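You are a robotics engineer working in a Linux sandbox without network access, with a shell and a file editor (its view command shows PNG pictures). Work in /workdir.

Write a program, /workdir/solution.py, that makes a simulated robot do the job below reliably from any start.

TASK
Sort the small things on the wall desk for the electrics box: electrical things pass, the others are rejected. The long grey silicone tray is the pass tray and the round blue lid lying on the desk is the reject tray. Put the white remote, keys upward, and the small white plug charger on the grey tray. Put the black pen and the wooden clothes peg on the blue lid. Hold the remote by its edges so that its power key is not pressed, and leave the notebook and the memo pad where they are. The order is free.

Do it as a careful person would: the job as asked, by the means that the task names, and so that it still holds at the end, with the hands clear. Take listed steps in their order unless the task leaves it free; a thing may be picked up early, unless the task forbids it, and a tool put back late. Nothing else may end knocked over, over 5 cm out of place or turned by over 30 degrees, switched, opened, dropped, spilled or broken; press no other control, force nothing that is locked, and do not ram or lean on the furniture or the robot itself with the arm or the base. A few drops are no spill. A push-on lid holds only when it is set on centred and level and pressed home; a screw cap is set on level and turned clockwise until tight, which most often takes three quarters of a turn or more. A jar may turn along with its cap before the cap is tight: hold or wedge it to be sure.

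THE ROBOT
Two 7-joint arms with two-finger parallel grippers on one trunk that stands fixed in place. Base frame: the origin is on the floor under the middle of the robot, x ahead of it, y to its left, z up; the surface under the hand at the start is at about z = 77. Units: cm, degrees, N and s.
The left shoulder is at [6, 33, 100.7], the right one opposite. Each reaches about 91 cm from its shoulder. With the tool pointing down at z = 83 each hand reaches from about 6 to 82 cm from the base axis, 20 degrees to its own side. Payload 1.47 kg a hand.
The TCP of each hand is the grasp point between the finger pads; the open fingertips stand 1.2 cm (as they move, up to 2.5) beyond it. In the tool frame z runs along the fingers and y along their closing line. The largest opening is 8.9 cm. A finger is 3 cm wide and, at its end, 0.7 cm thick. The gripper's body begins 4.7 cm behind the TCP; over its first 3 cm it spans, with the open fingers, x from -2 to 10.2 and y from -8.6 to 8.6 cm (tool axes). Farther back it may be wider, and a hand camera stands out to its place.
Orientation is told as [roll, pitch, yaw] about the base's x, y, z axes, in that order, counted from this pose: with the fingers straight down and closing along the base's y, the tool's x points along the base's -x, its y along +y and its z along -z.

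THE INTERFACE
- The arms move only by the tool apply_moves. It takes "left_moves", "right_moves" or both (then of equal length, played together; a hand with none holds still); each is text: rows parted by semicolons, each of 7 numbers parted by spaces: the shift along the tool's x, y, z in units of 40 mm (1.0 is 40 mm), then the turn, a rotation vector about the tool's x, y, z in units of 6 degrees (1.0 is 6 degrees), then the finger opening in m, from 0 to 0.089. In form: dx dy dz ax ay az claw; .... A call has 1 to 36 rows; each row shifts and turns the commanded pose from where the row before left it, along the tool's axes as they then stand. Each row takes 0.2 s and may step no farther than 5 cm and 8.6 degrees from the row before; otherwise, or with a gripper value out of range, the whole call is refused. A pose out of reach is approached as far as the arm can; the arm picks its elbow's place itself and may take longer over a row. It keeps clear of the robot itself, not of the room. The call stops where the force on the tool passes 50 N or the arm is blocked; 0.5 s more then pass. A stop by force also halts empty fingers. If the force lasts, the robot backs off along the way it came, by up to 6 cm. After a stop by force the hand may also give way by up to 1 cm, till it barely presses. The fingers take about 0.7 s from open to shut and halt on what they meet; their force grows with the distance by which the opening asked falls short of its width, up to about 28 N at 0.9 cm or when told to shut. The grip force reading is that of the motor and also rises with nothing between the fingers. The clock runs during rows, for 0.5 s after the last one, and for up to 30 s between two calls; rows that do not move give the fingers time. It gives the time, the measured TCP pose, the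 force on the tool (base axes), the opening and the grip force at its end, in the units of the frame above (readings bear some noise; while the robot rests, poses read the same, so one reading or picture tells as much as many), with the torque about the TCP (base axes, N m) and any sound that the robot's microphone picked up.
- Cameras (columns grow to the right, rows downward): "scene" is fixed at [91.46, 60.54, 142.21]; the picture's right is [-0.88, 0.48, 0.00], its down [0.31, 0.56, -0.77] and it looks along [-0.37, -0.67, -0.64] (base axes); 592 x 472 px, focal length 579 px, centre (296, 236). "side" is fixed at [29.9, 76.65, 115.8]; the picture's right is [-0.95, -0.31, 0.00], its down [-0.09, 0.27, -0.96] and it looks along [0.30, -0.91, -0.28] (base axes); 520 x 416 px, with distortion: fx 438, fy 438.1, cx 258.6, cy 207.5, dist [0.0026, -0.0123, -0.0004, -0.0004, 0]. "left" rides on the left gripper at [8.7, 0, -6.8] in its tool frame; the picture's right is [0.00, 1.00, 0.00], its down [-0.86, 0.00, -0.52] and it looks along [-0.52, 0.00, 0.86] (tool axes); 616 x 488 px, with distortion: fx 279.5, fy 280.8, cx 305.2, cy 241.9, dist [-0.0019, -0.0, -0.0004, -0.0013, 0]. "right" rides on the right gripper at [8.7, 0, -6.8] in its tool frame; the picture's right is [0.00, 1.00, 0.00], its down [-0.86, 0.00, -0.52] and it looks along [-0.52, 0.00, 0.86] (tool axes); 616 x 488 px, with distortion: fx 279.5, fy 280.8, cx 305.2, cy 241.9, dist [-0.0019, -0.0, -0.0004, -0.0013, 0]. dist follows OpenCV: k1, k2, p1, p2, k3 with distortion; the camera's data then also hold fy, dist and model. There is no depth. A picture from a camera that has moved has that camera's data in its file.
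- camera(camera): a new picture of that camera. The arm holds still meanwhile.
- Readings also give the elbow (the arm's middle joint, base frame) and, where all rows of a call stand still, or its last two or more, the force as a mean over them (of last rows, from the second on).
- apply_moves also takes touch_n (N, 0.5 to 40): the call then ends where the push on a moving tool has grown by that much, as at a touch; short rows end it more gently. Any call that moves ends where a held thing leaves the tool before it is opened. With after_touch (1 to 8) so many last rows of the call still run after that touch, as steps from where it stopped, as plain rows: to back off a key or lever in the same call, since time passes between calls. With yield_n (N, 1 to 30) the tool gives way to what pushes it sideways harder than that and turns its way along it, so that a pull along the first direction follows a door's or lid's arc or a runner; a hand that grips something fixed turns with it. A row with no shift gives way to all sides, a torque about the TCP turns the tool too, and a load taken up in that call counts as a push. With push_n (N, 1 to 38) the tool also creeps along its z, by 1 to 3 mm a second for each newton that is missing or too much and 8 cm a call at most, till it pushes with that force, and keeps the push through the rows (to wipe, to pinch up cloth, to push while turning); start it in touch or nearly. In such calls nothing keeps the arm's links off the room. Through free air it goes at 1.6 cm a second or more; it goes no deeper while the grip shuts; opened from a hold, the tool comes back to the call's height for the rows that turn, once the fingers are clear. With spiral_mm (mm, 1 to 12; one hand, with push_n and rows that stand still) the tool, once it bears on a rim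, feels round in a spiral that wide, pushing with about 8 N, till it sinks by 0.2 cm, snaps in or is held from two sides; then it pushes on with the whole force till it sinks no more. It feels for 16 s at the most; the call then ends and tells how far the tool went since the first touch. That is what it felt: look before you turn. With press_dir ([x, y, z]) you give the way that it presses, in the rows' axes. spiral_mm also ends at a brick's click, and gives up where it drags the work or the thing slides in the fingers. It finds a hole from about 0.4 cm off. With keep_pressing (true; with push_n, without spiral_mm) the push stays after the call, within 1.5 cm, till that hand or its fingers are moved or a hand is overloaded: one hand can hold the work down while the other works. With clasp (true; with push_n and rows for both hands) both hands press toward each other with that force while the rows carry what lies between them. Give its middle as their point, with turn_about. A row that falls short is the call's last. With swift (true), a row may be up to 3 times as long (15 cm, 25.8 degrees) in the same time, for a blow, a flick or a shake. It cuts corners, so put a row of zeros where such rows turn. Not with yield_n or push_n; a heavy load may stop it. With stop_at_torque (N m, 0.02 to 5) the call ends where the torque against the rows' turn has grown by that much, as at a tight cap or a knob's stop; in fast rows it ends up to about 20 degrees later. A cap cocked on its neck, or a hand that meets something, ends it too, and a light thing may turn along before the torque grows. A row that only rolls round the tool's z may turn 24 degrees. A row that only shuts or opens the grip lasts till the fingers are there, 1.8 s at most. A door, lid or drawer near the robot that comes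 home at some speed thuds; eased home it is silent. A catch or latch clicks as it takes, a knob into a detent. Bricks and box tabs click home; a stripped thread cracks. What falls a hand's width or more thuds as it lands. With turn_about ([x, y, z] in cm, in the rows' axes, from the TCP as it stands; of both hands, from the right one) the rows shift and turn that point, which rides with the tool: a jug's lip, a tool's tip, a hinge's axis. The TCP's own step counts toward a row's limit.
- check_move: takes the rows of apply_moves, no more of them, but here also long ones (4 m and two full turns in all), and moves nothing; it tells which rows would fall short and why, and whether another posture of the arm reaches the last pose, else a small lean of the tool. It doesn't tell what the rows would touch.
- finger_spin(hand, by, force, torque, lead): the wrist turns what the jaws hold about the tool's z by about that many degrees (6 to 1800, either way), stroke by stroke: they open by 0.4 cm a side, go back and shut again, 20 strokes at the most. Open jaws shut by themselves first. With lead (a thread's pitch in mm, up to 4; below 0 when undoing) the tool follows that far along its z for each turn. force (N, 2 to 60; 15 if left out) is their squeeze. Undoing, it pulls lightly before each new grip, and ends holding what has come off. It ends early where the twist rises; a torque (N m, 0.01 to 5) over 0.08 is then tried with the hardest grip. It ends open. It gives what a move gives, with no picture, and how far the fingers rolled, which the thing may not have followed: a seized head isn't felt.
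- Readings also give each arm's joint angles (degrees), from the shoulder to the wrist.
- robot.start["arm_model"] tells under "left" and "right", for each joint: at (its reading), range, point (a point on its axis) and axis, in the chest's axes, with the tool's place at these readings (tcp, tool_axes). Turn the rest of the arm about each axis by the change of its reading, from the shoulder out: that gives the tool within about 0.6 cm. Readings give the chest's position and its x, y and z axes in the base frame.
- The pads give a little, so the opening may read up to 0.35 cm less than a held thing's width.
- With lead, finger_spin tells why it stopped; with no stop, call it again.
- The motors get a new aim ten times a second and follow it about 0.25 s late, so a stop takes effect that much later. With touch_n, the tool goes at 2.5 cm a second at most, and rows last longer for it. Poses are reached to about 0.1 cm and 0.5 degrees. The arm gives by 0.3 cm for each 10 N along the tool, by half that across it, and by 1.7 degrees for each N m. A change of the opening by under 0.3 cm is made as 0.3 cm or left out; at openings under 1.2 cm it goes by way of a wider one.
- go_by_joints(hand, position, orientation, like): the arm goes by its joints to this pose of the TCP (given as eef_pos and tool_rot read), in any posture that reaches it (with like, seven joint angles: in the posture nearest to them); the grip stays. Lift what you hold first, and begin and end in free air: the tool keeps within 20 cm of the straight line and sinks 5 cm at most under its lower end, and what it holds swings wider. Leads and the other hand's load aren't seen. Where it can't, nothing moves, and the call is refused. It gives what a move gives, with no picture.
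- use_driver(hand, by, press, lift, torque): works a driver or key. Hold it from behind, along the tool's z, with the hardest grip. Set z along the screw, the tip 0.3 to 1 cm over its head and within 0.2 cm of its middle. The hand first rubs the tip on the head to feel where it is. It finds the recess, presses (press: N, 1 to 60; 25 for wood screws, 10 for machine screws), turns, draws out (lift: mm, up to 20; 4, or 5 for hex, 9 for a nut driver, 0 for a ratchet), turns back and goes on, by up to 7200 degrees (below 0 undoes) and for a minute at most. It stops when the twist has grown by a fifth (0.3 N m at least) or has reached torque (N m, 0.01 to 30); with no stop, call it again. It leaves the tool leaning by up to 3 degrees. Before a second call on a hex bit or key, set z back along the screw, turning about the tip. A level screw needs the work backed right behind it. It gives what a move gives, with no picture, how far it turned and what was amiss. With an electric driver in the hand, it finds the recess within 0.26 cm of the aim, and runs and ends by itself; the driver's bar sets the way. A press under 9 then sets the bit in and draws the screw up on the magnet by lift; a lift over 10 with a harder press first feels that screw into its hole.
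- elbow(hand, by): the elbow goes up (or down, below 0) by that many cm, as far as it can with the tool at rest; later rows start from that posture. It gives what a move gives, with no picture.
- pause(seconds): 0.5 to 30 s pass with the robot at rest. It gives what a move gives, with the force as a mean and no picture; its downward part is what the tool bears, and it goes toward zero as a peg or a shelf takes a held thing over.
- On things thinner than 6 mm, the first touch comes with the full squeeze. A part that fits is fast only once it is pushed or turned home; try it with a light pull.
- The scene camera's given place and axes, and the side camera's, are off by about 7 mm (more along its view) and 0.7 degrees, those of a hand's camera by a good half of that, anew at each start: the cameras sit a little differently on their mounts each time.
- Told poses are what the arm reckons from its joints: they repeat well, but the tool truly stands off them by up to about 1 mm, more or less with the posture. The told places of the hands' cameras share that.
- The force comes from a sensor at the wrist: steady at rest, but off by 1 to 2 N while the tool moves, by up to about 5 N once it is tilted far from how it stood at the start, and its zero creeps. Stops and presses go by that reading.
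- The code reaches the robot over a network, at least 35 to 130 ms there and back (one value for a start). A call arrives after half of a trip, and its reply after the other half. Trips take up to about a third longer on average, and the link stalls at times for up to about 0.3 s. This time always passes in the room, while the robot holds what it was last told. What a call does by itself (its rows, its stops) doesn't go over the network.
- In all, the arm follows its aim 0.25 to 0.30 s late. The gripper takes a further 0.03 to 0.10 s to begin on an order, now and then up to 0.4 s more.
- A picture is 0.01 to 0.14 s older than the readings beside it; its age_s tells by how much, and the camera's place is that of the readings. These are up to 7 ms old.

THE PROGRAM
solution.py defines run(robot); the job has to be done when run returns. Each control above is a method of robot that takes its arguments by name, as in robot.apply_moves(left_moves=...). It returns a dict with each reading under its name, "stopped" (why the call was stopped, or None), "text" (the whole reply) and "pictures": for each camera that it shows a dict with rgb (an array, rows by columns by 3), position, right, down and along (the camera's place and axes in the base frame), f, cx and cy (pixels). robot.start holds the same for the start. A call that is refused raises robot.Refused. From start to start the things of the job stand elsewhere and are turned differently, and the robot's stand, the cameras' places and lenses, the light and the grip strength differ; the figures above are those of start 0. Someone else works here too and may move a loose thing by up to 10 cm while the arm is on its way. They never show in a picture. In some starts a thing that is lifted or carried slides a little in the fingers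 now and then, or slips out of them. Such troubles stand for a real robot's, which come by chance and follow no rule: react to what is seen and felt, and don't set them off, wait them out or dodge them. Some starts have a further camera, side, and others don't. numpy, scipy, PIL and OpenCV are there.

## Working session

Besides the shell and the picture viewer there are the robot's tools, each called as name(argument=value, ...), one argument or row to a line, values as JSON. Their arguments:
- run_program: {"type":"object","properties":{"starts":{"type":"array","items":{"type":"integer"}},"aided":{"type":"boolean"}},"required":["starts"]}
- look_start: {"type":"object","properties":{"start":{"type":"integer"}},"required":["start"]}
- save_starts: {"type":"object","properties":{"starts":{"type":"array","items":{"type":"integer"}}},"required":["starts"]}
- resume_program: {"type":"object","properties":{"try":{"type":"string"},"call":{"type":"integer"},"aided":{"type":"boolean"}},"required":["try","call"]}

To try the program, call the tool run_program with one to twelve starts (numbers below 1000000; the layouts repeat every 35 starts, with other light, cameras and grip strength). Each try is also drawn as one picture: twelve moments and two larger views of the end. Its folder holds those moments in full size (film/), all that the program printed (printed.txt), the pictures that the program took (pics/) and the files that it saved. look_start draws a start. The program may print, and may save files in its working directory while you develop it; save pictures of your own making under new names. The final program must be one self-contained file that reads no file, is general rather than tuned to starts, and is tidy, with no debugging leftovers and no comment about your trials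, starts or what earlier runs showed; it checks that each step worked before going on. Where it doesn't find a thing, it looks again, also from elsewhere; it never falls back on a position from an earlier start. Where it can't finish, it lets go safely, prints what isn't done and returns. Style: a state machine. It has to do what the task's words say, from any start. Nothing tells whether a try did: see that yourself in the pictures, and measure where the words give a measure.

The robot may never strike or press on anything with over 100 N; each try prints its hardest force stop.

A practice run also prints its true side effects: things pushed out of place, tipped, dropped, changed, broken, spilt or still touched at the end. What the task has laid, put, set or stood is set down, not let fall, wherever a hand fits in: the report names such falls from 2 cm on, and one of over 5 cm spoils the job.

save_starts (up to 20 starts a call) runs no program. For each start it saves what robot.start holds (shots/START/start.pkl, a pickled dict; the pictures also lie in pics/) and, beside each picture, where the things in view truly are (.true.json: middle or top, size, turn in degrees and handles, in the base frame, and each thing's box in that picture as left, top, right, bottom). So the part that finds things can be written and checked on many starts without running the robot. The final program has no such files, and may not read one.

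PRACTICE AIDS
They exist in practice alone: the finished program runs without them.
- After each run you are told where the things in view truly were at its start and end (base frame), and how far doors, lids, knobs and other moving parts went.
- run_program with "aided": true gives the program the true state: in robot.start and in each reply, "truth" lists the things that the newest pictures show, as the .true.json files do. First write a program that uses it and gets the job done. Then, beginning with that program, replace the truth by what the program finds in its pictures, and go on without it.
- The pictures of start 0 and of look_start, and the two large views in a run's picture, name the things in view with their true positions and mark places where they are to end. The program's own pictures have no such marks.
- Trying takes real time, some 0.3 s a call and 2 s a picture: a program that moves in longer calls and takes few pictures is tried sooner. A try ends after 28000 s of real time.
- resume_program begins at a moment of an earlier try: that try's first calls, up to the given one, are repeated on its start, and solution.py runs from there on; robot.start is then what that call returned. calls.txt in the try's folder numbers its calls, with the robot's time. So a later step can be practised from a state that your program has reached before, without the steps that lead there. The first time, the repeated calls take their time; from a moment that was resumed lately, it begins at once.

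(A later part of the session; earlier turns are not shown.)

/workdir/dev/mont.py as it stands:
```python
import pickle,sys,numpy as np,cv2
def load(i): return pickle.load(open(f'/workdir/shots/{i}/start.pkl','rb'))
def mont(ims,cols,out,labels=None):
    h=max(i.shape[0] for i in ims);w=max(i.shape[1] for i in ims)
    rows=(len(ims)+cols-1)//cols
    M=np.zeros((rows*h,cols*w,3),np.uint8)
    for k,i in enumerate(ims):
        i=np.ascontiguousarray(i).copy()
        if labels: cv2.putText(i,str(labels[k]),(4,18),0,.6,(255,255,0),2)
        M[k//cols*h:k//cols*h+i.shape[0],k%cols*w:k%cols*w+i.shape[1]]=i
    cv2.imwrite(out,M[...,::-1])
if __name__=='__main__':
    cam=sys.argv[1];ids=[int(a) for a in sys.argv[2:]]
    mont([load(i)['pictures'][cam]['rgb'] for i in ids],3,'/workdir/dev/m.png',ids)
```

View /workdir/dev/m1.png

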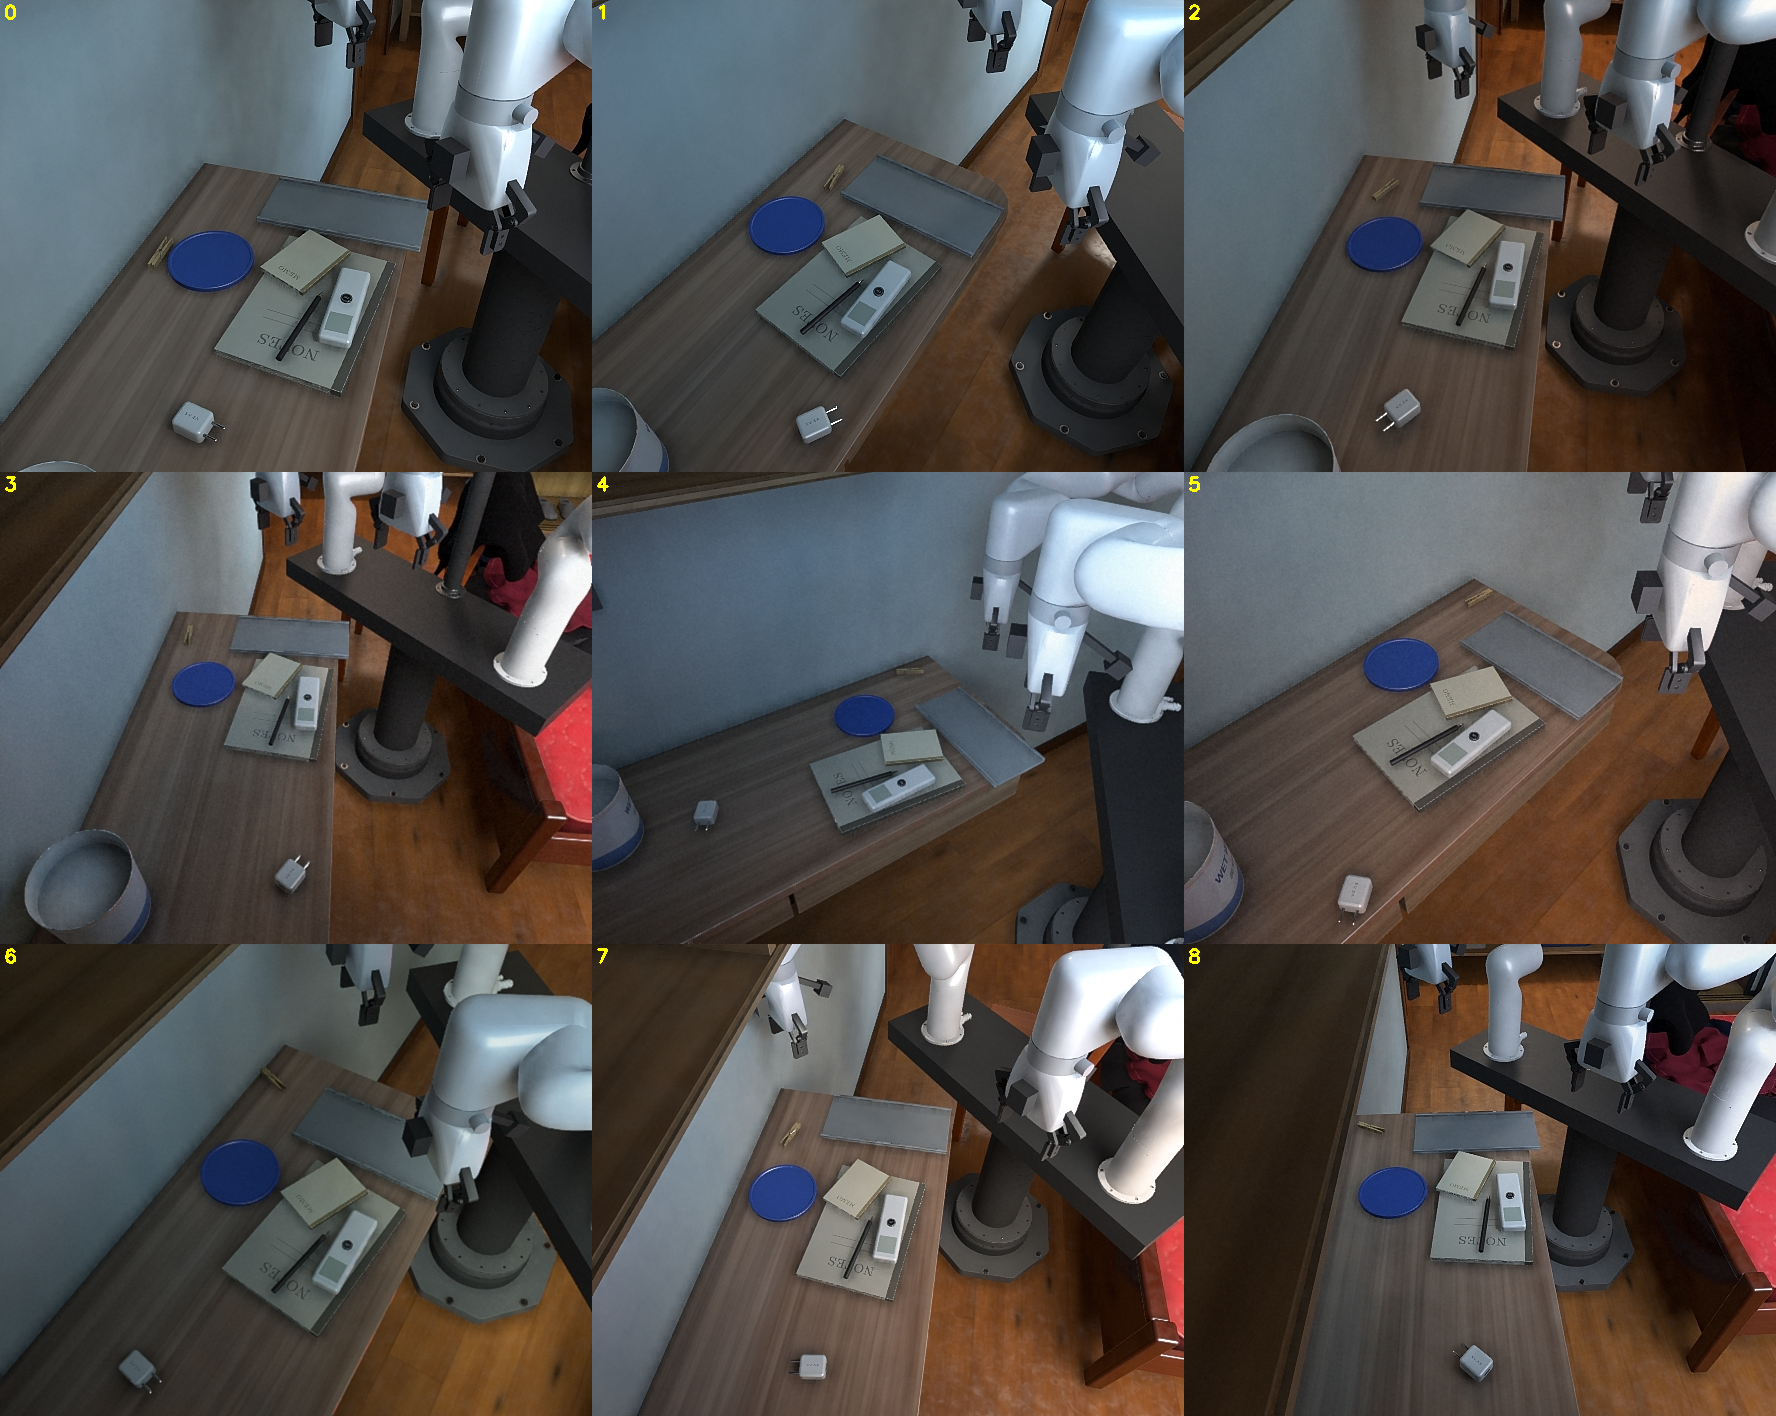

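View /workdir/dev/m2.png

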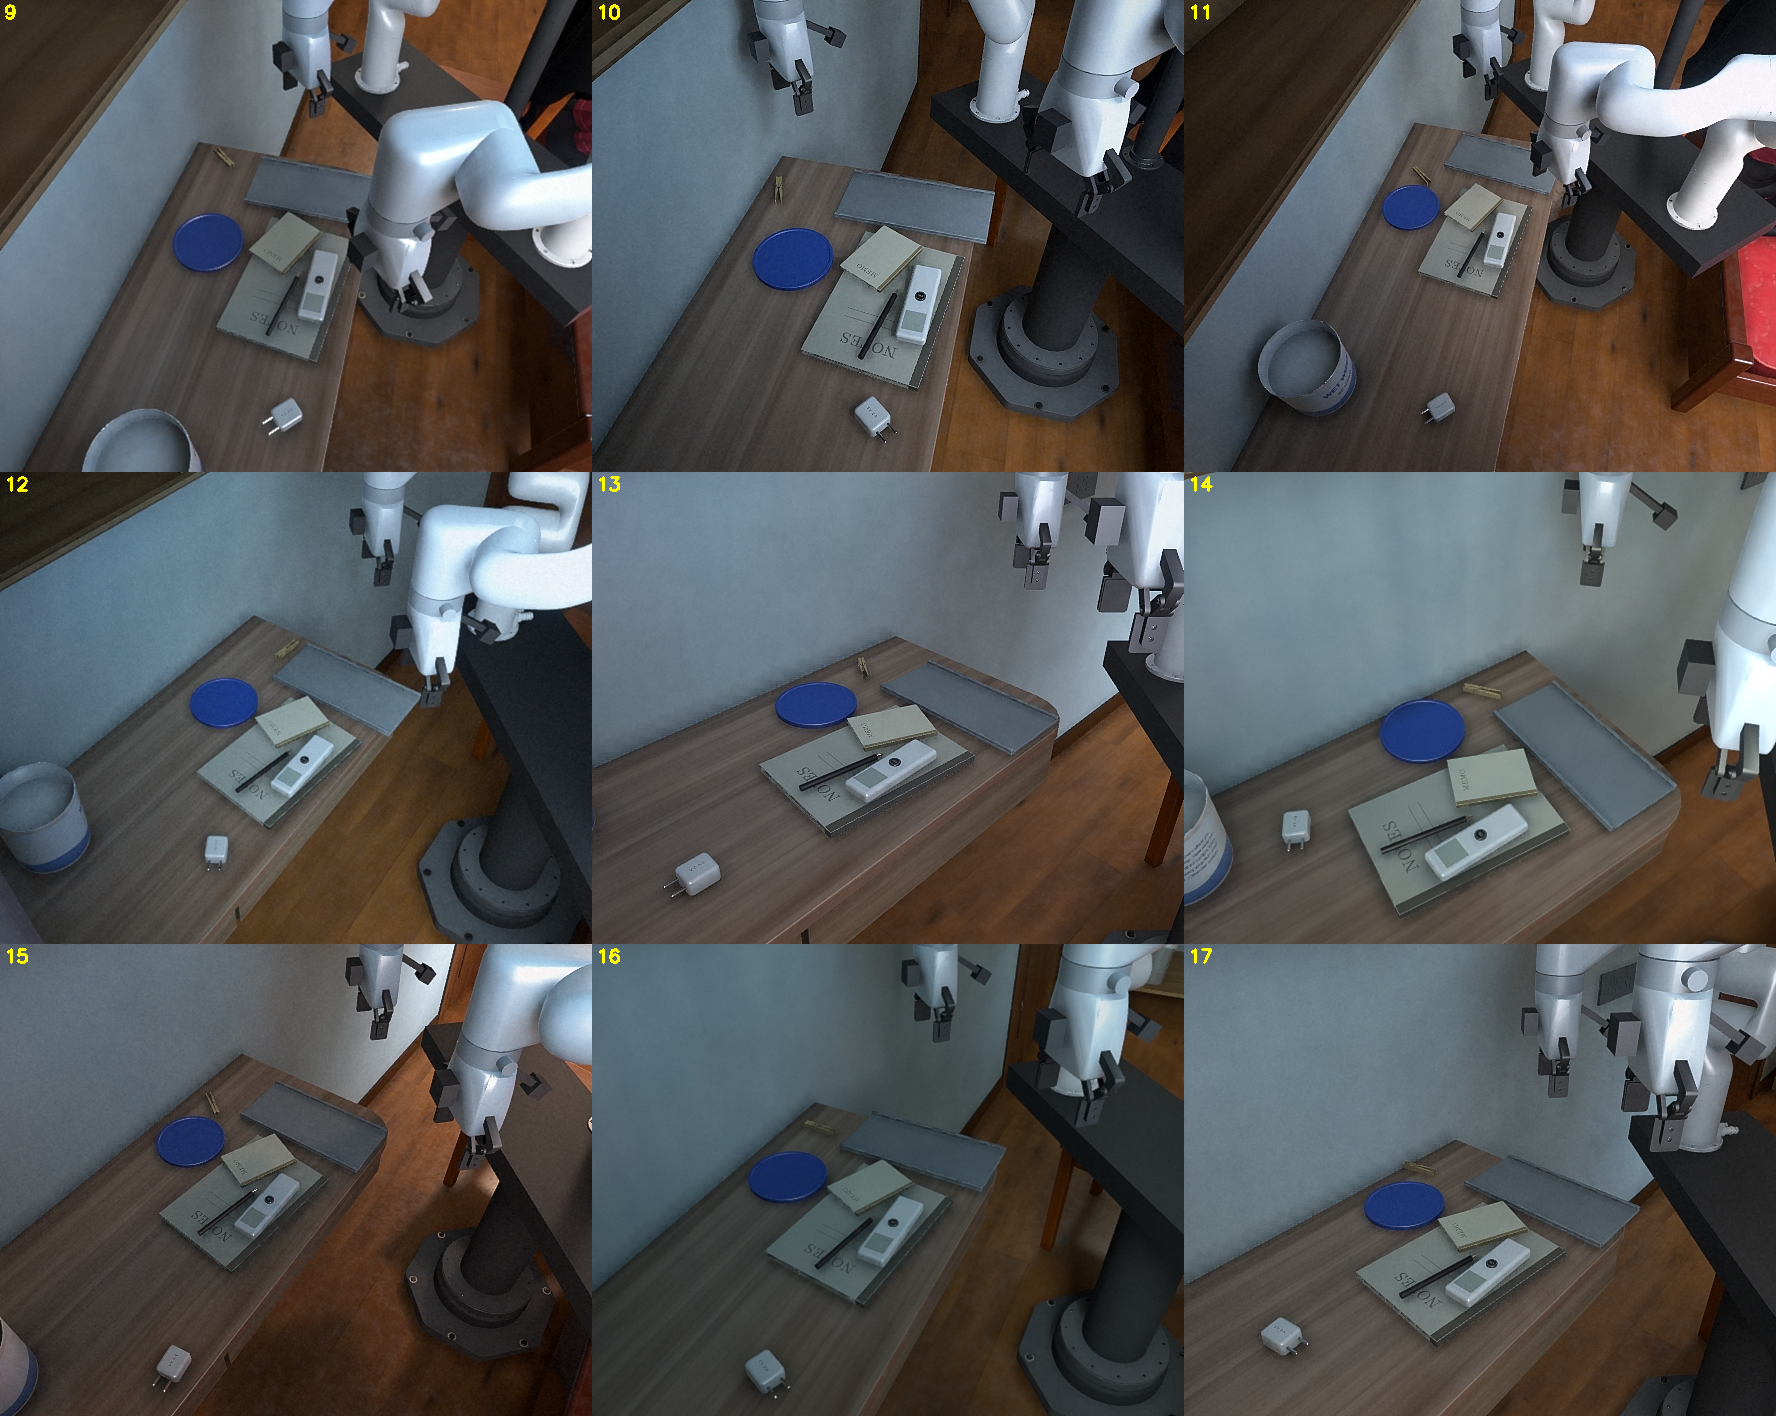

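```bash
cd /workdir; cat > dev/tab.py <<'E'
import json,glob,sys,pickle
def truth(i):
    T={}
    for f in glob.glob(f'/workdir/shots/{i}/pics/*.true.json'):
        for t in json.load(open(f))['things']: T[t['name']]=t
    return T
if __name__=='__main__':
    names=set()
    for i in range(20): names|=set(truth(i))
    print(names)
    for n in sorted(names):
        print(n)
        for i in range(20):
            t=truth(i).get(n)
            if t: print('  ',i,t['centre'],t.get('size'),t.get('yaw'),t.get('tilt'),t.get('foot_top_z'),t.get('axis',''))
    for i in range(20):
        s=pickle.load(open(f'shots/{i}/start.pkl','rb'))
        print(i,s['left_eef_pos'],s['left_tool_rot'],s['right_eef_pos'],s['right_tool_rot'],s['chest position'],list(s['pictures']),s['pictures']['scene']['position'],s['pictures']['scene']['f'],s['pictures']['left']['f'],s['pictures']['left']['rgb'].shape)
E
python3 dev/tab.py
```

```text
{'memo pad', 'notebook', 'silicone iron rest', 'wet wipes tub', 'clothes peg', 'air conditioner remote', 'peg jaw', 'plug charger', 'power key', 'right desk drawer', 'pen', 'blue tub lid'}
air conditioner remote
   0 [57.6, 11.0, 79.1] [4.8, 15.0, 1.9] -45.0 0 [78.2, 80.1] 
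   1 [67.0, 8.8, 79.1] [4.8, 15.0, 1.9] -45.0 0 [78.2, 80.1] 
   2 [57.6, 11.0, 79.1] [4.8, 15.0, 1.9] -45.0 0 [78.2, 80.1] 
   3 [57.4, 11.2, 79.1] [4.8, 15.0, 1.9] -45.0 0 [78.2, 80.1] 
   4 [57.8, 10.8, 79.1] [4.8, 15.0, 1.9] -45.0 0 [78.2, 80.1] 
   5 [65.5, 14.3, 79.1] [4.8, 15.0, 1.9] -45.0 0 [78.2, 80.1] 
   6 [56.6, 26.6, 79.1] [4.8, 15.0, 1.9] -45.0 0 [78.2, 80.1] 
   7 [58.7, 14.6, 79.1] [4.8, 15.0, 1.9] -45.0 0 [78.2, 80.1] 
   8 [57.3, 11.3, 79.1] [4.8, 15.0, 1.9] -45.0 0 [78.2, 80.1] 
   9 [58.1, 17.6, 79.1] [4.8, 15.0, 1.9] -45.0 0 [78.2, 80.1] 
   10 [57.6, 11.0, 79.1] [4.8, 15.0, 1.9] -45.0 0 [78.2, 80.1] 
   11 [55.4, 18.4, 79.1] [4.8, 15.0, 1.9] -45.0 0 [78.2, 80.1] 
   12 [60.9, 7.7, 79.1] [4.8, 15.0, 1.9] -45.0 0 [78.2, 80.1] 
   13 [65.5, 7.3, 79.1] [4.8, 15.0, 1.9] -45.0 0 [78.2, 80.1] 
   14 [62.2, 6.5, 79.1] [4.8, 15.0, 1.9] -45.0 0 [78.2, 80.1] 
   15 [68.8, 10.6, 79.1] [4.8, 15.0, 1.9] -45.0 0 [78.2, 80.1] 
   16 [64.8, 6.6, 79.1] [4.8, 15.0, 1.9] -45.0 0 [78.2, 80.1] 
   17 [57.9, 13.8, 79.1] [4.8, 15.0, 1.9] -45.0 0 [78.2, 80.1] 
   18 [57.1, 18.6, 79.1] [4.8, 15.0, 1.9] -45.0 0 [78.2, 80.1] 
   19 [58.5, 10.1, 79.1] [4.8, 15.0, 1.9] -45.0 0 [78.2, 80.1] 
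blue tub lid
   0 [70.9, -10.1, 77.5] [14.6, 14.6, 1.0] -45.0 0 [77.0, 77.9] 
   1 [80.3, -12.3, 77.5] [14.6, 14.6, 1.0] -45.0 0 [77.0, 77.9] 
   2 [70.9, -10.1, 77.5] [14.6, 14.6, 1.0] -45.0 0 [77.0, 77.9] 
   3 [70.7, -9.9, 77.5] [14.6, 14.6, 1.0] -45.0 0 [77.0, 77.9] 
   4 [71.1, -10.3, 77.5] [14.6, 14.6, 1.0] -45.0 0 [77.0, 77.9] 
   5 [78.8, -6.8, 77.5] [14.6, 14.6, 1.0] -45.0 0 [77.0, 77.9] 
   6 [69.9, 5.5, 77.5] [14.6, 14.6, 1.0] -45.0 0 [77.0, 77.9] 
   7 [72.0, -6.5, 77.5] [14.6, 14.6, 1.0] -45.0 0 [77.0, 77.9] 
   8 [70.6, -9.7, 77.5] [14.6, 14.6, 1.0] -45.0 0 [77.0, 77.9] 
   9 [71.4, -3.5, 77.5] [14.6, 14.6, 1.0] -45.0 0 [77.0, 77.9] 
   10 [70.9, -10.1, 77.5] [14.6, 14.6, 1.0] -45.0 0 [77.0, 77.9] 
   11 [68.7, -2.7, 77.5] [14.6, 14.6, 1.0] -45.0 0 [77.0, 77.9] 
   12 [74.3, -13.4, 77.5] [14.6, 14.6, 1.0] -45.0 0 [77.0, 77.9] 
   13 [78.8, -13.8, 77.5] [14.6, 14.6, 1.0] -45.0 0 [77.0, 77.9] 
   14 [75.4, -14.6, 77.5] [14.6, 14.6, 1.0] -45.0 0 [77.0, 77.9] 
   15 [82.1, -10.5, 77.5] [14.6, 14.6, 1.0] -45.0 0 [77.0, 77.9] 
   16 [78.1, -14.5, 77.5] [14.6, 14.6, 1.0] -45.0 0 [77.0, 77.9] 
   17 [71.2, -7.3, 77.5] [14.6, 14.6, 1.0] -45.0 0 [77.0, 77.9] 
   18 [70.4, -2.4, 77.5] [14.6, 14.6, 1.0] -45.0 0 [77.0, 77.9] 
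   19 [71.8, -11.0, 77.5] [14.6, 14.6, 1.0] -45.0 0 [77.0, 77.9] 
clothes peg
   0 [78.0, -16.0, 77.5] [7.2, 0.6, 1.0] 47.0 0 [77.0, 78.0] 
   1 [69.3, -23.0, 77.5] [7.2, 0.6, 1.0] -124.0 0 [77.0, 78.0] 
   2 [63.3, -24.7, 77.5] [7.2, 0.6, 1.0] 21.0 0 [77.0, 78.0] 
   3 [63.8, -27.2, 77.5] [7.2, 0.6, 1.0] -129.0 0 [77.0, 78.0] 
   4 [64.2, -30.4, 77.5] [7.2, 0.6, 1.0] 18.0 0 [77.0, 78.0] 
   5 [63.1, -27.4, 77.5] [7.2, 0.6, 1.0] -139.0 0 [77.0, 78.0] 
   6 [58.4, -15.5, 77.5] [7.2, 0.6, 1.0] -66.0 0 [77.0, 78.0] 
   7 [62.7, -19.7, 77.5] [7.2, 0.6, 1.0] -150.0 0 [77.0, 78.0] 
   8 [59.8, -30.1, 77.5] [7.2, 0.6, 1.0] -73.0 0 [77.0, 78.0] 
   9 [58.4, -23.8, 77.5] [7.2, 0.6, 1.0] 97.0 0 [77.0, 78.0] 
   10 [65.6, -28.5, 77.5] [7.2, 0.6, 1.0] -114.0 0 [77.0, 78.0] 
   11 [61.2, -11.2, 77.5] [7.2, 0.6, 1.0] -83.0 0 [77.0, 78.0] 
   12 [58.5, -28.5, 77.5] [7.2, 0.6, 1.0] 41.0 0 [77.0, 78.0] 
   13 [70.7, -27.2, 77.5] [7.2, 0.6, 1.0] -82.0 0 [77.0, 78.0] 
   14 [66.9, -26.1, 77.5] [7.2, 0.6, 1.0] -8.0 0 [77.0, 78.0] 
   15 [76.9, -21.2, 77.5] [7.2, 0.6, 1.0] 101.0 0 [77.0, 78.0] 
   16 [68.8, -28.3, 77.5] [7.2, 0.6, 1.0] -48.0 0 [77.0, 78.0] 
   17 [68.4, -19.9, 77.5] [7.2, 0.6, 1.0] -31.0 0 [77.0, 78.0] 
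   18 [64.0, -22.2, 77.5] [7.2, 0.6, 1.0] -74.0 0 [77.0, 78.0] 
   19 [63.3, -20.2, 77.5] [7.2, 0.6, 1.0] 47.0 0 [77.0, 78.0] 
memo pad
   0 [57.6, -1.0, 78.6] [9.0, 12.5, 0.8] -69.0 0 [78.2, 79.0] 
   1 [67.0, -3.2, 78.6] [9.0, 12.5, 0.8] -69.0 0 [78.2, 79.0] 
   2 [57.6, -1.0, 78.6] [9.0, 12.5, 0.8] -69.0 0 [78.2, 79.0] 
   3 [57.4, -0.8, 78.6] [9.0, 12.5, 0.8] -69.0 0 [78.2, 79.0] 
   4 [57.8, -1.2, 78.6] [9.0, 12.5, 0.8] -69.0 0 [78.2, 79.0] 
   5 [65.5, 2.3, 78.6] [9.0, 12.5, 0.8] -69.0 0 [78.2, 79.0] 
   6 [56.6, 14.6, 78.6] [9.0, 12.5, 0.8] -69.0 0 [78.2, 79.0] 
   7 [58.7, 2.6, 78.6] [9.0, 12.5, 0.8] -69.0 0 [78.2, 79.0] 
   8 [57.3, -0.7, 78.6] [9.0, 12.5, 0.8] -69.0 0 [78.2, 79.0] 
   9 [58.1, 5.5, 78.6] [9.0, 12.5, 0.8] -69.0 0 [78.2, 79.0] 
   10 [57.6, -1.0, 78.6] [9.0, 12.5, 0.8] -69.0 0 [78.2, 79.0] 
   11 [55.4, 6.4, 78.6] [9.0, 12.5, 0.8] -69.0 0 [78.2, 79.0] 
   12 [61.0, -4.4, 78.6] [9.0, 12.5, 0.8] -69.0 0 [78.2, 79.0] 
   13 [65.6, -4.7, 78.6] [9.0, 12.5, 0.8] -69.0 0 [78.2, 79.0] 
   14 [62.2, -5.6, 78.6] [9.0, 12.5, 0.8] -69.0 0 [78.2, 79.0] 
   15 [68.8, -1.5, 78.6] [9.0, 12.5, 0.8] -69.0 0 [78.2, 79.0] 
   16 [64.8, -5.4, 78.6] [9.0, 12.5, 0.8] -69.0 0 [78.2, 79.0] 
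   17 [57.9, 1.8, 78.6] [9.0, 12.5, 0.8] -69.0 0 [78.2, 79.0] 
   18 [57.1, 6.6, 78.6] [9.0, 12.5, 0.8] -69.0 0 [78.2, 79.0] 
   19 [58.5, -2.0, 78.6] [9.0, 12.5, 0.8] -69.0 0 [78.2, 79.0] 
notebook
   0 [61.3, 7.3, 77.6] [19.0, 27.0, 1.2] -51.0 0 [77.0, 78.2] 
   1 [70.7, 5.1, 77.6] [19.0, 27.0, 1.2] -51.0 0 [77.0, 78.2] 
   2 [61.3, 7.3, 77.6] [19.0, 27.0, 1.2] -51.0 0 [77.0, 78.2] 
   3 [61.1, 7.5, 77.6] [19.0, 27.0, 1.2] -51.0 0 [77.0, 78.2] 
   4 [61.5, 7.1, 77.6] [19.0, 27.0, 1.2] -51.0 0 [77.0, 78.2] 
   5 [69.2, 10.6, 77.6] [19.0, 27.0, 1.2] -51.0 0 [77.0, 78.2] 
   6 [60.2, 22.9, 77.6] [19.0, 27.0, 1.2] -51.0 0 [77.0, 78.2] 
   7 [62.4, 10.9, 77.6] [19.0, 27.0, 1.2] -51.0 0 [77.0, 78.2] 
   8 [60.9, 7.7, 77.6] [19.0, 27.0, 1.2] -51.0 0 [77.0, 78.2] 
   9 [61.8, 13.9, 77.6] [19.0, 27.0, 1.2] -51.0 0 [77.0, 78.2] 
   10 [61.3, 7.3, 77.6] [19.0, 27.0, 1.2] -51.0 0 [77.0, 78.2] 
   11 [59.1, 14.7, 77.6] [19.0, 27.0, 1.2] -51.0 0 [77.0, 78.2] 
   12 [64.6, 4.0, 77.6] [19.0, 27.0, 1.2] -51.0 0 [77.0, 78.2] 
   13 [69.2, 3.6, 77.6] [19.0, 27.0, 1.2] -51.0 0 [77.0, 78.2] 
   14 [65.8, 2.8, 77.6] [19.0, 27.0, 1.2] -51.0 0 [77.0, 78.2] 
   15 [72.5, 6.9, 77.6] [19.0, 27.0, 1.2] -51.0 0 [77.0, 78.2] 
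   16 [68.5, 2.9, 77.6] [19.0, 27.0, 1.2] -51.0 0 [77.0, 78.2] 
   17 [61.6, 10.1, 77.6] [19.0, 27.0, 1.2] -51.0 0 [77.0, 78.2] 
   18 [60.7, 14.9, 77.6] [19.0, 27.0, 1.2] -51.0 0 [77.0, 78.2] 
   19 [62.2, 6.4, 77.6] [19.0, 27.0, 1.2] -51.0 0 [77.0, 78.2] 
peg jaw
   0 [77.8, -15.2, 77.5] None None None None [0.0, 0.0, 1.0]
   1 [69.6, -23.8, 77.5] None None None None [0.0, 0.0, 1.0]
   2 [63.5, -23.8, 77.5] None None None None [0.0, 0.0, 1.0]
   3 [64.1, -28.0, 77.5] None None None None [0.0, 0.0, 1.0]
   4 [64.4, -29.6, 77.5] None None None None [0.0, 0.0, 1.0]
   5 [63.3, -28.3, 77.5] None None None None [0.0, 0.0, 1.0]
   6 [59.3, -15.7, 77.5] None None None None [0.0, 0.0, 1.0]
   7 [62.6, -20.6, 77.5] None None None None [0.0, 0.0, 1.0]
   8 [60.6, -30.3, 77.5] None None None None [0.0, 0.0, 1.0]
   9 [57.6, -23.4, 77.5] None None None None [0.0, 0.0, 1.0]
   10 [66.1, -29.3, 77.5] None None None None [0.0, 0.0, 1.0]
   11 [62.0, -11.6, 77.5] None None None None [0.0, 0.0, 1.0]
   12 [58.4, -27.7, 77.5] None None None None [0.0, 0.0, 1.0]
   13 [71.5, -27.5, 77.5] None None None None [0.0, 0.0, 1.0]
   14 [67.5, -25.5, 77.5] None None None None [0.0, 0.0, 1.0]
   15 [76.1, -20.9, 77.5] None None None None [0.0, 0.0, 1.0]
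   16 [69.7, -28.1, 77.5] None None None None [0.0, 0.0, 1.0]
   17 [69.2, -19.5, 77.5] None None None None [0.0, 0.0, 1.0]
   18 [64.8, -22.5, 77.5] None None None None [0.0, 0.0, 1.0]
   19 [63.1, -19.4, 77.5] None None None None [0.0, 0.0, 1.0]
pen
   0 [65.0, 10.7, 78.7] [1.0, 14.0, 1.0] -55.0 0 [78.2, 79.1] 
   1 [74.4, 8.5, 78.7] [1.0, 14.0, 1.0] -55.0 0 [78.2, 79.1] 
   2 [65.0, 10.7, 78.7] [1.0, 14.0, 1.0] -55.0 0 [78.2, 79.1] 
   3 [64.8, 10.9, 78.7] [1.0, 14.0, 1.0] -55.0 0 [78.2, 79.1] 
   4 [65.2, 10.5, 78.7] [1.0, 14.0, 1.0] -55.0 0 [78.2, 79.1] 
   5 [72.8, 14.0, 78.7] [1.0, 14.0, 1.0] -55.0 0 [78.2, 79.1] 
   6 [63.9, 26.3, 78.7] [1.0, 14.0, 1.0] -55.0 0 [78.2, 79.1] 
   7 [66.0, 14.3, 78.7] [1.0, 14.0, 1.0] -55.0 0 [78.2, 79.1] 
   8 [64.6, 11.1, 78.7] [1.0, 14.0, 1.0] -55.0 0 [78.2, 79.1] 
   9 [65.5, 17.3, 78.7] [1.0, 14.0, 1.0] -55.0 0 [78.2, 79.1] 
   10 [65.0, 10.7, 78.7] [1.0, 14.0, 1.0] -55.0 0 [78.2, 79.1] 
   11 [62.8, 18.1, 78.7] [1.0, 14.0, 1.0] -55.0 0 [78.2, 79.1] 
   12 [68.3, 7.4, 78.7] [1.0, 14.0, 1.0] -55.0 0 [78.2, 79.1] 
   13 [72.9, 7.0, 78.7] [1.0, 14.0, 1.0] -55.0 0 [78.2, 79.1] 
   14 [69.5, 6.2, 78.7] [1.0, 14.0, 1.0] -55.0 0 [78.2, 79.1] 
   15 [76.2, 10.3, 78.7] [1.0, 14.0, 1.0] -55.0 0 [78.2, 79.1] 
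   16 [72.2, 6.3, 78.7] [1.0, 14.0, 1.0] -55.0 0 [78.2, 79.1] 
   17 [65.3, 13.5, 78.7] [1.0, 14.0, 1.0] -55.0 0 [78.2, 79.1] 
   18 [64.4, 18.3, 78.7] [1.0, 14.0, 1.0] -55.0 0 [78.2, 79.1] 
   19 [65.9, 9.8, 78.7] [1.0, 14.0, 1.0] -55.0 0 [78.2, 79.1] 
plug charger
   0 [83.9, 18.8, 78.2] [6.2, 3.6, 2.4] 126.0 0 [77.0, 79.4] 
   1 [79.1, 27.3, 78.2] [6.2, 3.6, 2.4] -166.0 0 [77.0, 79.4] 
   2 [86.2, 22.0, 78.2] [6.2, 3.6, 2.4] 6.0 0 [77.0, 79.4] 
   3 [83.7, 37.9, 78.2] [6.2, 3.6, 2.4] -168.0 0 [77.0, 79.4] 
   4 [92.5, 25.6, 78.2] [6.2, 3.6, 2.4] 107.0 0 [77.0, 79.4] 
   5 [81.7, 40.5, 78.2] [6.2, 3.6, 2.4] 80.0 0 [77.0, 79.4] 
   6 [91.1, 37.6, 78.2] [6.2, 3.6, 2.4] 125.0 0 [77.0, 79.4] 
   7 [85.4, 28.0, 78.2] [6.2, 3.6, 2.4] -36.0 0 [77.0, 79.4] 
   8 [86.5, 27.6, 78.2] [6.2, 3.6, 2.4] -88.0 0 [77.0, 79.4] 
   9 [76.1, 34.9, 78.2] [6.2, 3.6, 2.4] 2.0 0 [77.0, 79.4] 
   10 [73.5, 24.4, 78.2] [6.2, 3.6, 2.4] 100.0 0 [77.0, 79.4] 
   11 [85.7, 44.9, 78.2] [6.2, 3.6, 2.4] 2.0 0 [77.0, 79.4] 
   12 [78.9, 23.8, 78.2] [6.2, 3.6, 2.4] 79.0 0 [77.0, 79.4] 
   13 [89.9, 27.1, 78.2] [6.2, 3.6, 2.4] 44.0 0 [77.0, 79.4] 
   14 [88.4, 8.9, 78.2] [6.2, 3.6, 2.4] 109.0 0 [77.0, 79.4] 
   15 [87.7, 37.6, 78.2] [6.2, 3.6, 2.4] 53.0 0 [77.0, 79.4] 
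   16 [87.5, 26.1, 78.2] [6.2, 3.6, 2.4] 114.0 0 [77.0, 79.4] 
   17 [85.8, 23.8, 78.2] [6.2, 3.6, 2.4] 142.0 0 [77.0, 79.4] 
   18 [82.3, 41.2, 78.2] [6.2, 3.6, 2.4] -19.0 0 [77.0, 79.4] 
   19 [75.6, 21.3, 78.2] [6.2, 3.6, 2.4] -84.0 0 [77.0, 79.4] 
power key
   0 [57.3, 10.6, 80.2] None None None None [0.0, 0.0, -1.0]
   1 [66.7, 8.4, 80.2] None None None None [0.0, 0.0, -1.0]
   2 [57.3, 10.6, 80.2] None None None None [0.0, 0.0, -1.0]
   3 [57.1, 10.8, 80.2] None None None None [0.0, 0.0, -1.0]
   4 [57.5, 10.4, 80.2] None None None None [0.0, 0.0, -1.0]
   5 [65.1, 14.0, 80.2] None None None None [0.0, 0.0, -1.0]
   6 [56.2, 26.3, 80.2] None None None None [0.0, 0.0, -1.0]
   7 [58.3, 14.2, 80.2] None None None None [0.0, 0.0, -1.0]
   8 [56.9, 11.0, 80.2] None None None None [0.0, 0.0, -1.0]
   9 [57.8, 17.2, 80.2] None None None None [0.0, 0.0, -1.0]
   10 [57.3, 10.6, 80.2] None None None None [0.0, 0.0, -1.0]
   11 [55.1, 18.1, 80.2] None None None None [0.0, 0.0, -1.0]
   12 [60.6, 7.3, 80.2] None None None None [0.0, 0.0, -1.0]
   13 [65.2, 7.0, 80.2] None None None None [0.0, 0.0, -1.0]
   14 [61.8, 6.1, 80.2] None None None None [0.0, 0.0, -1.0]
   15 [68.4, 10.2, 80.2] None None None None [0.0, 0.0, -1.0]
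   16 [64.5, 6.2, 80.2] None None None None [0.0, 0.0, -1.0]
   17 [57.6, 13.4, 80.2] None None None None [0.0, 0.0, -1.0]
   18 [56.7, 18.3, 80.2] None None None None [0.0, 0.0, -1.0]
   19 [58.2, 9.7, 80.2] None None None None [0.0, 0.0, -1.0]
right desk drawer
   0 [62.7, 2.9, 68.0] None None None None [-0.71, 0.71, 0.0]
   1 [66.3, -0.6, 68.0] None None None None [-0.71, 0.71, 0.0]
   2 [62.7, 2.9, 68.0] None None None None [-0.71, 0.71, 0.0]
   3 [62.7, 2.9, 68.0] None None None None [-0.71, 0.71, 0.0]
   4 [62.7, 2.9, 68.0] None None None None [-0.71, 0.71, 0.0]
   6 [55.6, 17.1, 68.0] None None None None [-0.71, 0.71, 0.0]
   7 [59.2, 6.5, 68.0] None None None None [-0.71, 0.71, 0.0]
   8 [62.7, 2.9, 68.0] None None None None [-0.71, 0.71, 0.0]
   9 [62.7, 10.0, 68.0] None None None None [-0.71, 0.71, 0.0]
   10 [62.7, 2.9, 68.0] None None None None [-0.71, 0.71, 0.0]
   11 [55.6, 10.0, 68.0] None None None None [-0.71, 0.71, 0.0]
   13 [66.3, -0.6, 68.0] None None None None [-0.71, 0.71, 0.0]
   15 [69.8, 2.9, 68.0] None None None None [-0.71, 0.71, 0.0]
   17 [62.7, 10.0, 68.0] None None None None [-0.71, 0.71, 0.0]
   18 [62.7, 10.0, 68.0] None None None None [-0.71, 0.71, 0.0]
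   19 [59.2, 6.5, 68.0] None None None None [-0.71, 0.71, 0.0]
silicone iron rest
   0 [44.4, -10.4, 77.6] [14.0, 29.6, 1.2] 45.0 0 [77.0, 78.2] 
   1 [53.8, -12.6, 77.6] [14.0, 29.6, 1.2] 45.0 0 [77.0, 78.2] 
   2 [44.4, -10.4, 77.6] [14.0, 29.6, 1.2] 45.0 0 [77.0, 78.2] 
   3 [44.2, -10.2, 77.6] [14.0, 29.6, 1.2] 45.0 0 [77.0, 78.2] 
   4 [44.6, -10.7, 77.6] [14.0, 29.6, 1.2] 45.0 0 [77.0, 78.2] 
   5 [52.3, -7.1, 77.6] [14.0, 29.6, 1.2] 45.0 0 [77.0, 78.2] 
   6 [43.3, 5.2, 77.6] [14.0, 29.6, 1.2] 45.0 0 [77.0, 78.2] 
   7 [42.1, -10.0, 77.6] [14.0, 29.6, 1.2] 45.0 0 [77.0, 78.2] 
   8 [44.1, -10.1, 77.6] [14.0, 29.6, 1.2] 45.0 0 [77.0, 78.2] 
   9 [44.9, -3.9, 77.6] [14.0, 29.6, 1.2] 45.0 0 [77.0, 78.2] 
   10 [44.4, -10.4, 77.6] [14.0, 29.6, 1.2] 45.0 0 [77.0, 78.2] 
   11 [40.1, -4.0, 77.6] [14.0, 29.6, 1.2] -141.0 0 [77.0, 78.2] 
   12 [47.7, -13.8, 77.6] [14.0, 29.6, 1.2] 45.0 0 [77.0, 78.2] 
   13 [52.3, -14.1, 77.6] [14.0, 29.6, 1.2] 45.0 0 [77.0, 78.2] 
   14 [48.9, -15.0, 77.6] [14.0, 29.6, 1.2] 45.0 0 [77.0, 78.2] 
   15 [55.6, -10.9, 77.6] [14.0, 29.6, 1.2] 45.0 0 [77.0, 78.2] 
   16 [51.6, -14.8, 77.6] [14.0, 29.6, 1.2] 45.0 0 [77.0, 78.2] 
   17 [44.7, -7.6, 77.6] [14.0, 29.6, 1.2] 45.0 0 [77.0, 78.2] 
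   18 [43.8, -2.8, 77.6] [14.0, 29.6, 1.2] 45.0 0 [77.0, 78.2] 
   19 [45.3, -11.4, 77.6] [14.0, 29.6, 1.2] 45.0 0 [77.0, 78.2] 
wet wipes tub
   9 [96.4, 33.3, 83.8] [13.8, 13.8, 13.5] -67.0 0 [77.0, 90.5] 
0 [47.97, 21.11, 98.84] [0.0, -0.1, 0.0] [43.28, -16.38, 106.12] [0.0, 0.0, 0.0] [0.0, -0.01, 100.7] ['scene', 'right', 'left', 'side'] [ 91.46  60.54 142.21] 579.2 279.5 (488, 616, 3)
1 [43.78, 15.11, 102.17] [0.0, 0.0, 0.1] [42.8, -17.56, 106.47] [0.0, 0.0, 0.0] [-0.01, 0.01, 100.71] ['scene', 'right', 'left', 'side'] [ 75.02  56.92 152.37] 524.7 279.5 (488, 616, 3)
2 [42.65, 18.02, 101.46] [0.0, 0.0, 0.1] [46.55, -23.49, 97.83] [0.0, 0.0, 0.1] [-0.02, -0.01, 100.71] ['scene', 'right', 'left', 'side'] [ 97.33  58.23 147.33] 520.4 279.5 (488, 616, 3)
3 [36.92, 13.08, 108.32] [0.0, 0.0, 0.2] [43.47, -15.95, 103.4] [-0.1, 0.0, 0.1] [0.01, -0.0, 100.71] ['scene', 'right', 'left', 'side'] [104.5   61.47 151.42] 460.2 279.5 (488, 616, 3)
4 [37.0, 12.9, 107.39] [0.0, 0.0, 0.1] [44.5, -20.74, 97.87] [-0.1, -0.1, -0.1] [0.01, 0.01, 100.69] ['scene', 'right', 'left', 'side'] [ 45.    69.71 151.94] 469.6 279.5 (488, 616, 3)
5 [41.37, 20.73, 103.3] [0.0, 0.0, 0.1] [37.36, -11.73, 107.73] [0.0, 0.0, 0.1] [-0.01, -0.02, 100.69] ['scene', 'right', 'left', 'side'] [ 65.48  72.52 150.94] 552.1 279.5 (488, 616, 3)
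6 [45.61, 27.84, 98.44] [0.0, -0.1, 0.0] [46.0, -4.88, 103.02] [0.0, 0.0, 0.1] [-0.0, -0.0, 100.72] ['scene', 'right', 'left', 'side'] [ 75.73  67.21 164.27] 577.6 279.5 (488, 616, 3)
7 [39.34, 24.33, 104.33] [0.0, 0.0, 0.0] [56.53, -25.42, 98.39] [0.0, 0.0, 0.1] [-0.0, -0.0, 100.7] ['scene', 'right', 'left', 'side'] [ 87.16  52.58 160.37] 464.9 279.5 (488, 616, 3)
8 [42.28, 18.73, 100.98] [0.0, 0.0, 0.0] [43.84, -23.64, 106.05] [0.0, 0.0, 0.0] [-0.0, -0.01, 100.71] ['scene', 'right', 'left', 'side'] [110.29  50.29 150.63] 473.0 279.5 (488, 616, 3)
9 [56.74, 30.15, 98.19] [0.0, -0.1, 0.1] [45.21, -9.63, 99.2] [0.0, 0.0, 0.1] [-0.0, -0.01, 100.7] ['scene', 'right', 'left', 'side'] [ 86.34  55.63 157.94] 481.2 279.5 (488, 616, 3)
10 [42.11, 19.07, 103.7] [0.1, 0.1, 0.0] [60.6, -27.05, 98.7] [0.0, 0.0, 0.0] [0.01, -0.02, 100.7] ['scene', 'right', 'left', 'side'] [ 87.9   53.18 149.87] 530.7 279.5 (488, 616, 3)
11 [47.39, 24.56, 99.11] [0.3, 0.0, 0.1] [45.76, -6.84, 103.0] [0.0, -0.1, 0.1] [-0.0, -0.0, 100.7] ['scene', 'right', 'left', 'side'] [ 88.7   67.95 162.64] 440.5 279.5 (488, 616, 3)
12 [43.77, 14.99, 105.8] [0.0, 0.0, 0.0] [41.92, -19.51, 103.81] [0.0, 0.2, 0.0] [-0.01, 0.0, 100.68] ['scene', 'right', 'left', 'side'] [ 74.96  84.29 175.58] 648.4 279.5 (488, 616, 3)
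13 [41.52, 20.48, 108.65] [0.0, 0.1, 0.2] [43.68, -15.27, 101.37] [0.0, 0.0, 0.0] [-0.02, -0.01, 100.7] ['scene', 'right', 'left', 'side'] [ 66.61  78.37 134.85] 607.0 279.5 (488, 616, 3)
14 [37.65, 10.68, 108.24] [0.0, 0.0, 0.0] [50.75, -30.81, 103.03] [-0.1, 0.0, 0.0] [0.01, -0.01, 100.7] ['scene', 'right', 'left', 'side'] [ 53.74  53.31 152.85] 607.6 279.5 (488, 616, 3)
15 [41.45, 20.6, 101.79] [0.0, 0.0, 0.0] [43.92, -14.65, 99.65] [0.0, 0.0, 0.0] [0.01, -0.01, 100.69] ['scene', 'right', 'left', 'side'] [ 75.22  67.32 154.98] 508.9 279.5 (488, 616, 3)
16 [43.77, 15.09, 104.47] [0.0, 0.0, 0.1] [47.02, -24.09, 98.56] [-0.1, 0.0, 0.0] [-0.01, 0.01, 100.71] ['scene', 'right', 'left', 'side'] [ 84.94  68.69 141.76] 563.9 279.5 (488, 616, 3)
17 [40.83, 21.83, 107.41] [0.0, 0.0, 0.1] [44.7, -12.03, 98.76] [0.0, 0.0, 0.0] [0.0, -0.0, 100.7] ['scene', 'right', 'left', 'side'] [ 65.72  77.61 135.89] 566.4 279.5 (488, 616, 3)
18 [46.52, 22.15, 97.73] [0.0, 0.0, 0.0] [44.57, -12.38, 102.96] [0.0, 0.0, 0.1] [-0.0, -0.01, 100.7] ['scene', 'right', 'left', 'side'] [ 77.39  66.01 161.51] 515.2 279.5 (488, 616, 3)
19 [42.46, 18.42, 103.15] [0.0, 0.0, 0.0] [43.0, -17.13, 106.0] [0.0, 0.0, 0.1] [0.0, -0.0, 100.7] ['scene', 'right', 'left', 'side'] [ 96.85  49.81 145.26] 526.6 279.5 (488, 616, 3)
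```

```bash
cd /workdir; python3 dev/mont.py side 0 1 2 3 4 5 6 7 8 9 10 11; cp dev/m.png dev/m1.png;python3 dev/mont.py right 1 3 5 7 8 10 14 15 16; cp dev/m.png dev/m2.png
```

```text
(no output)
```

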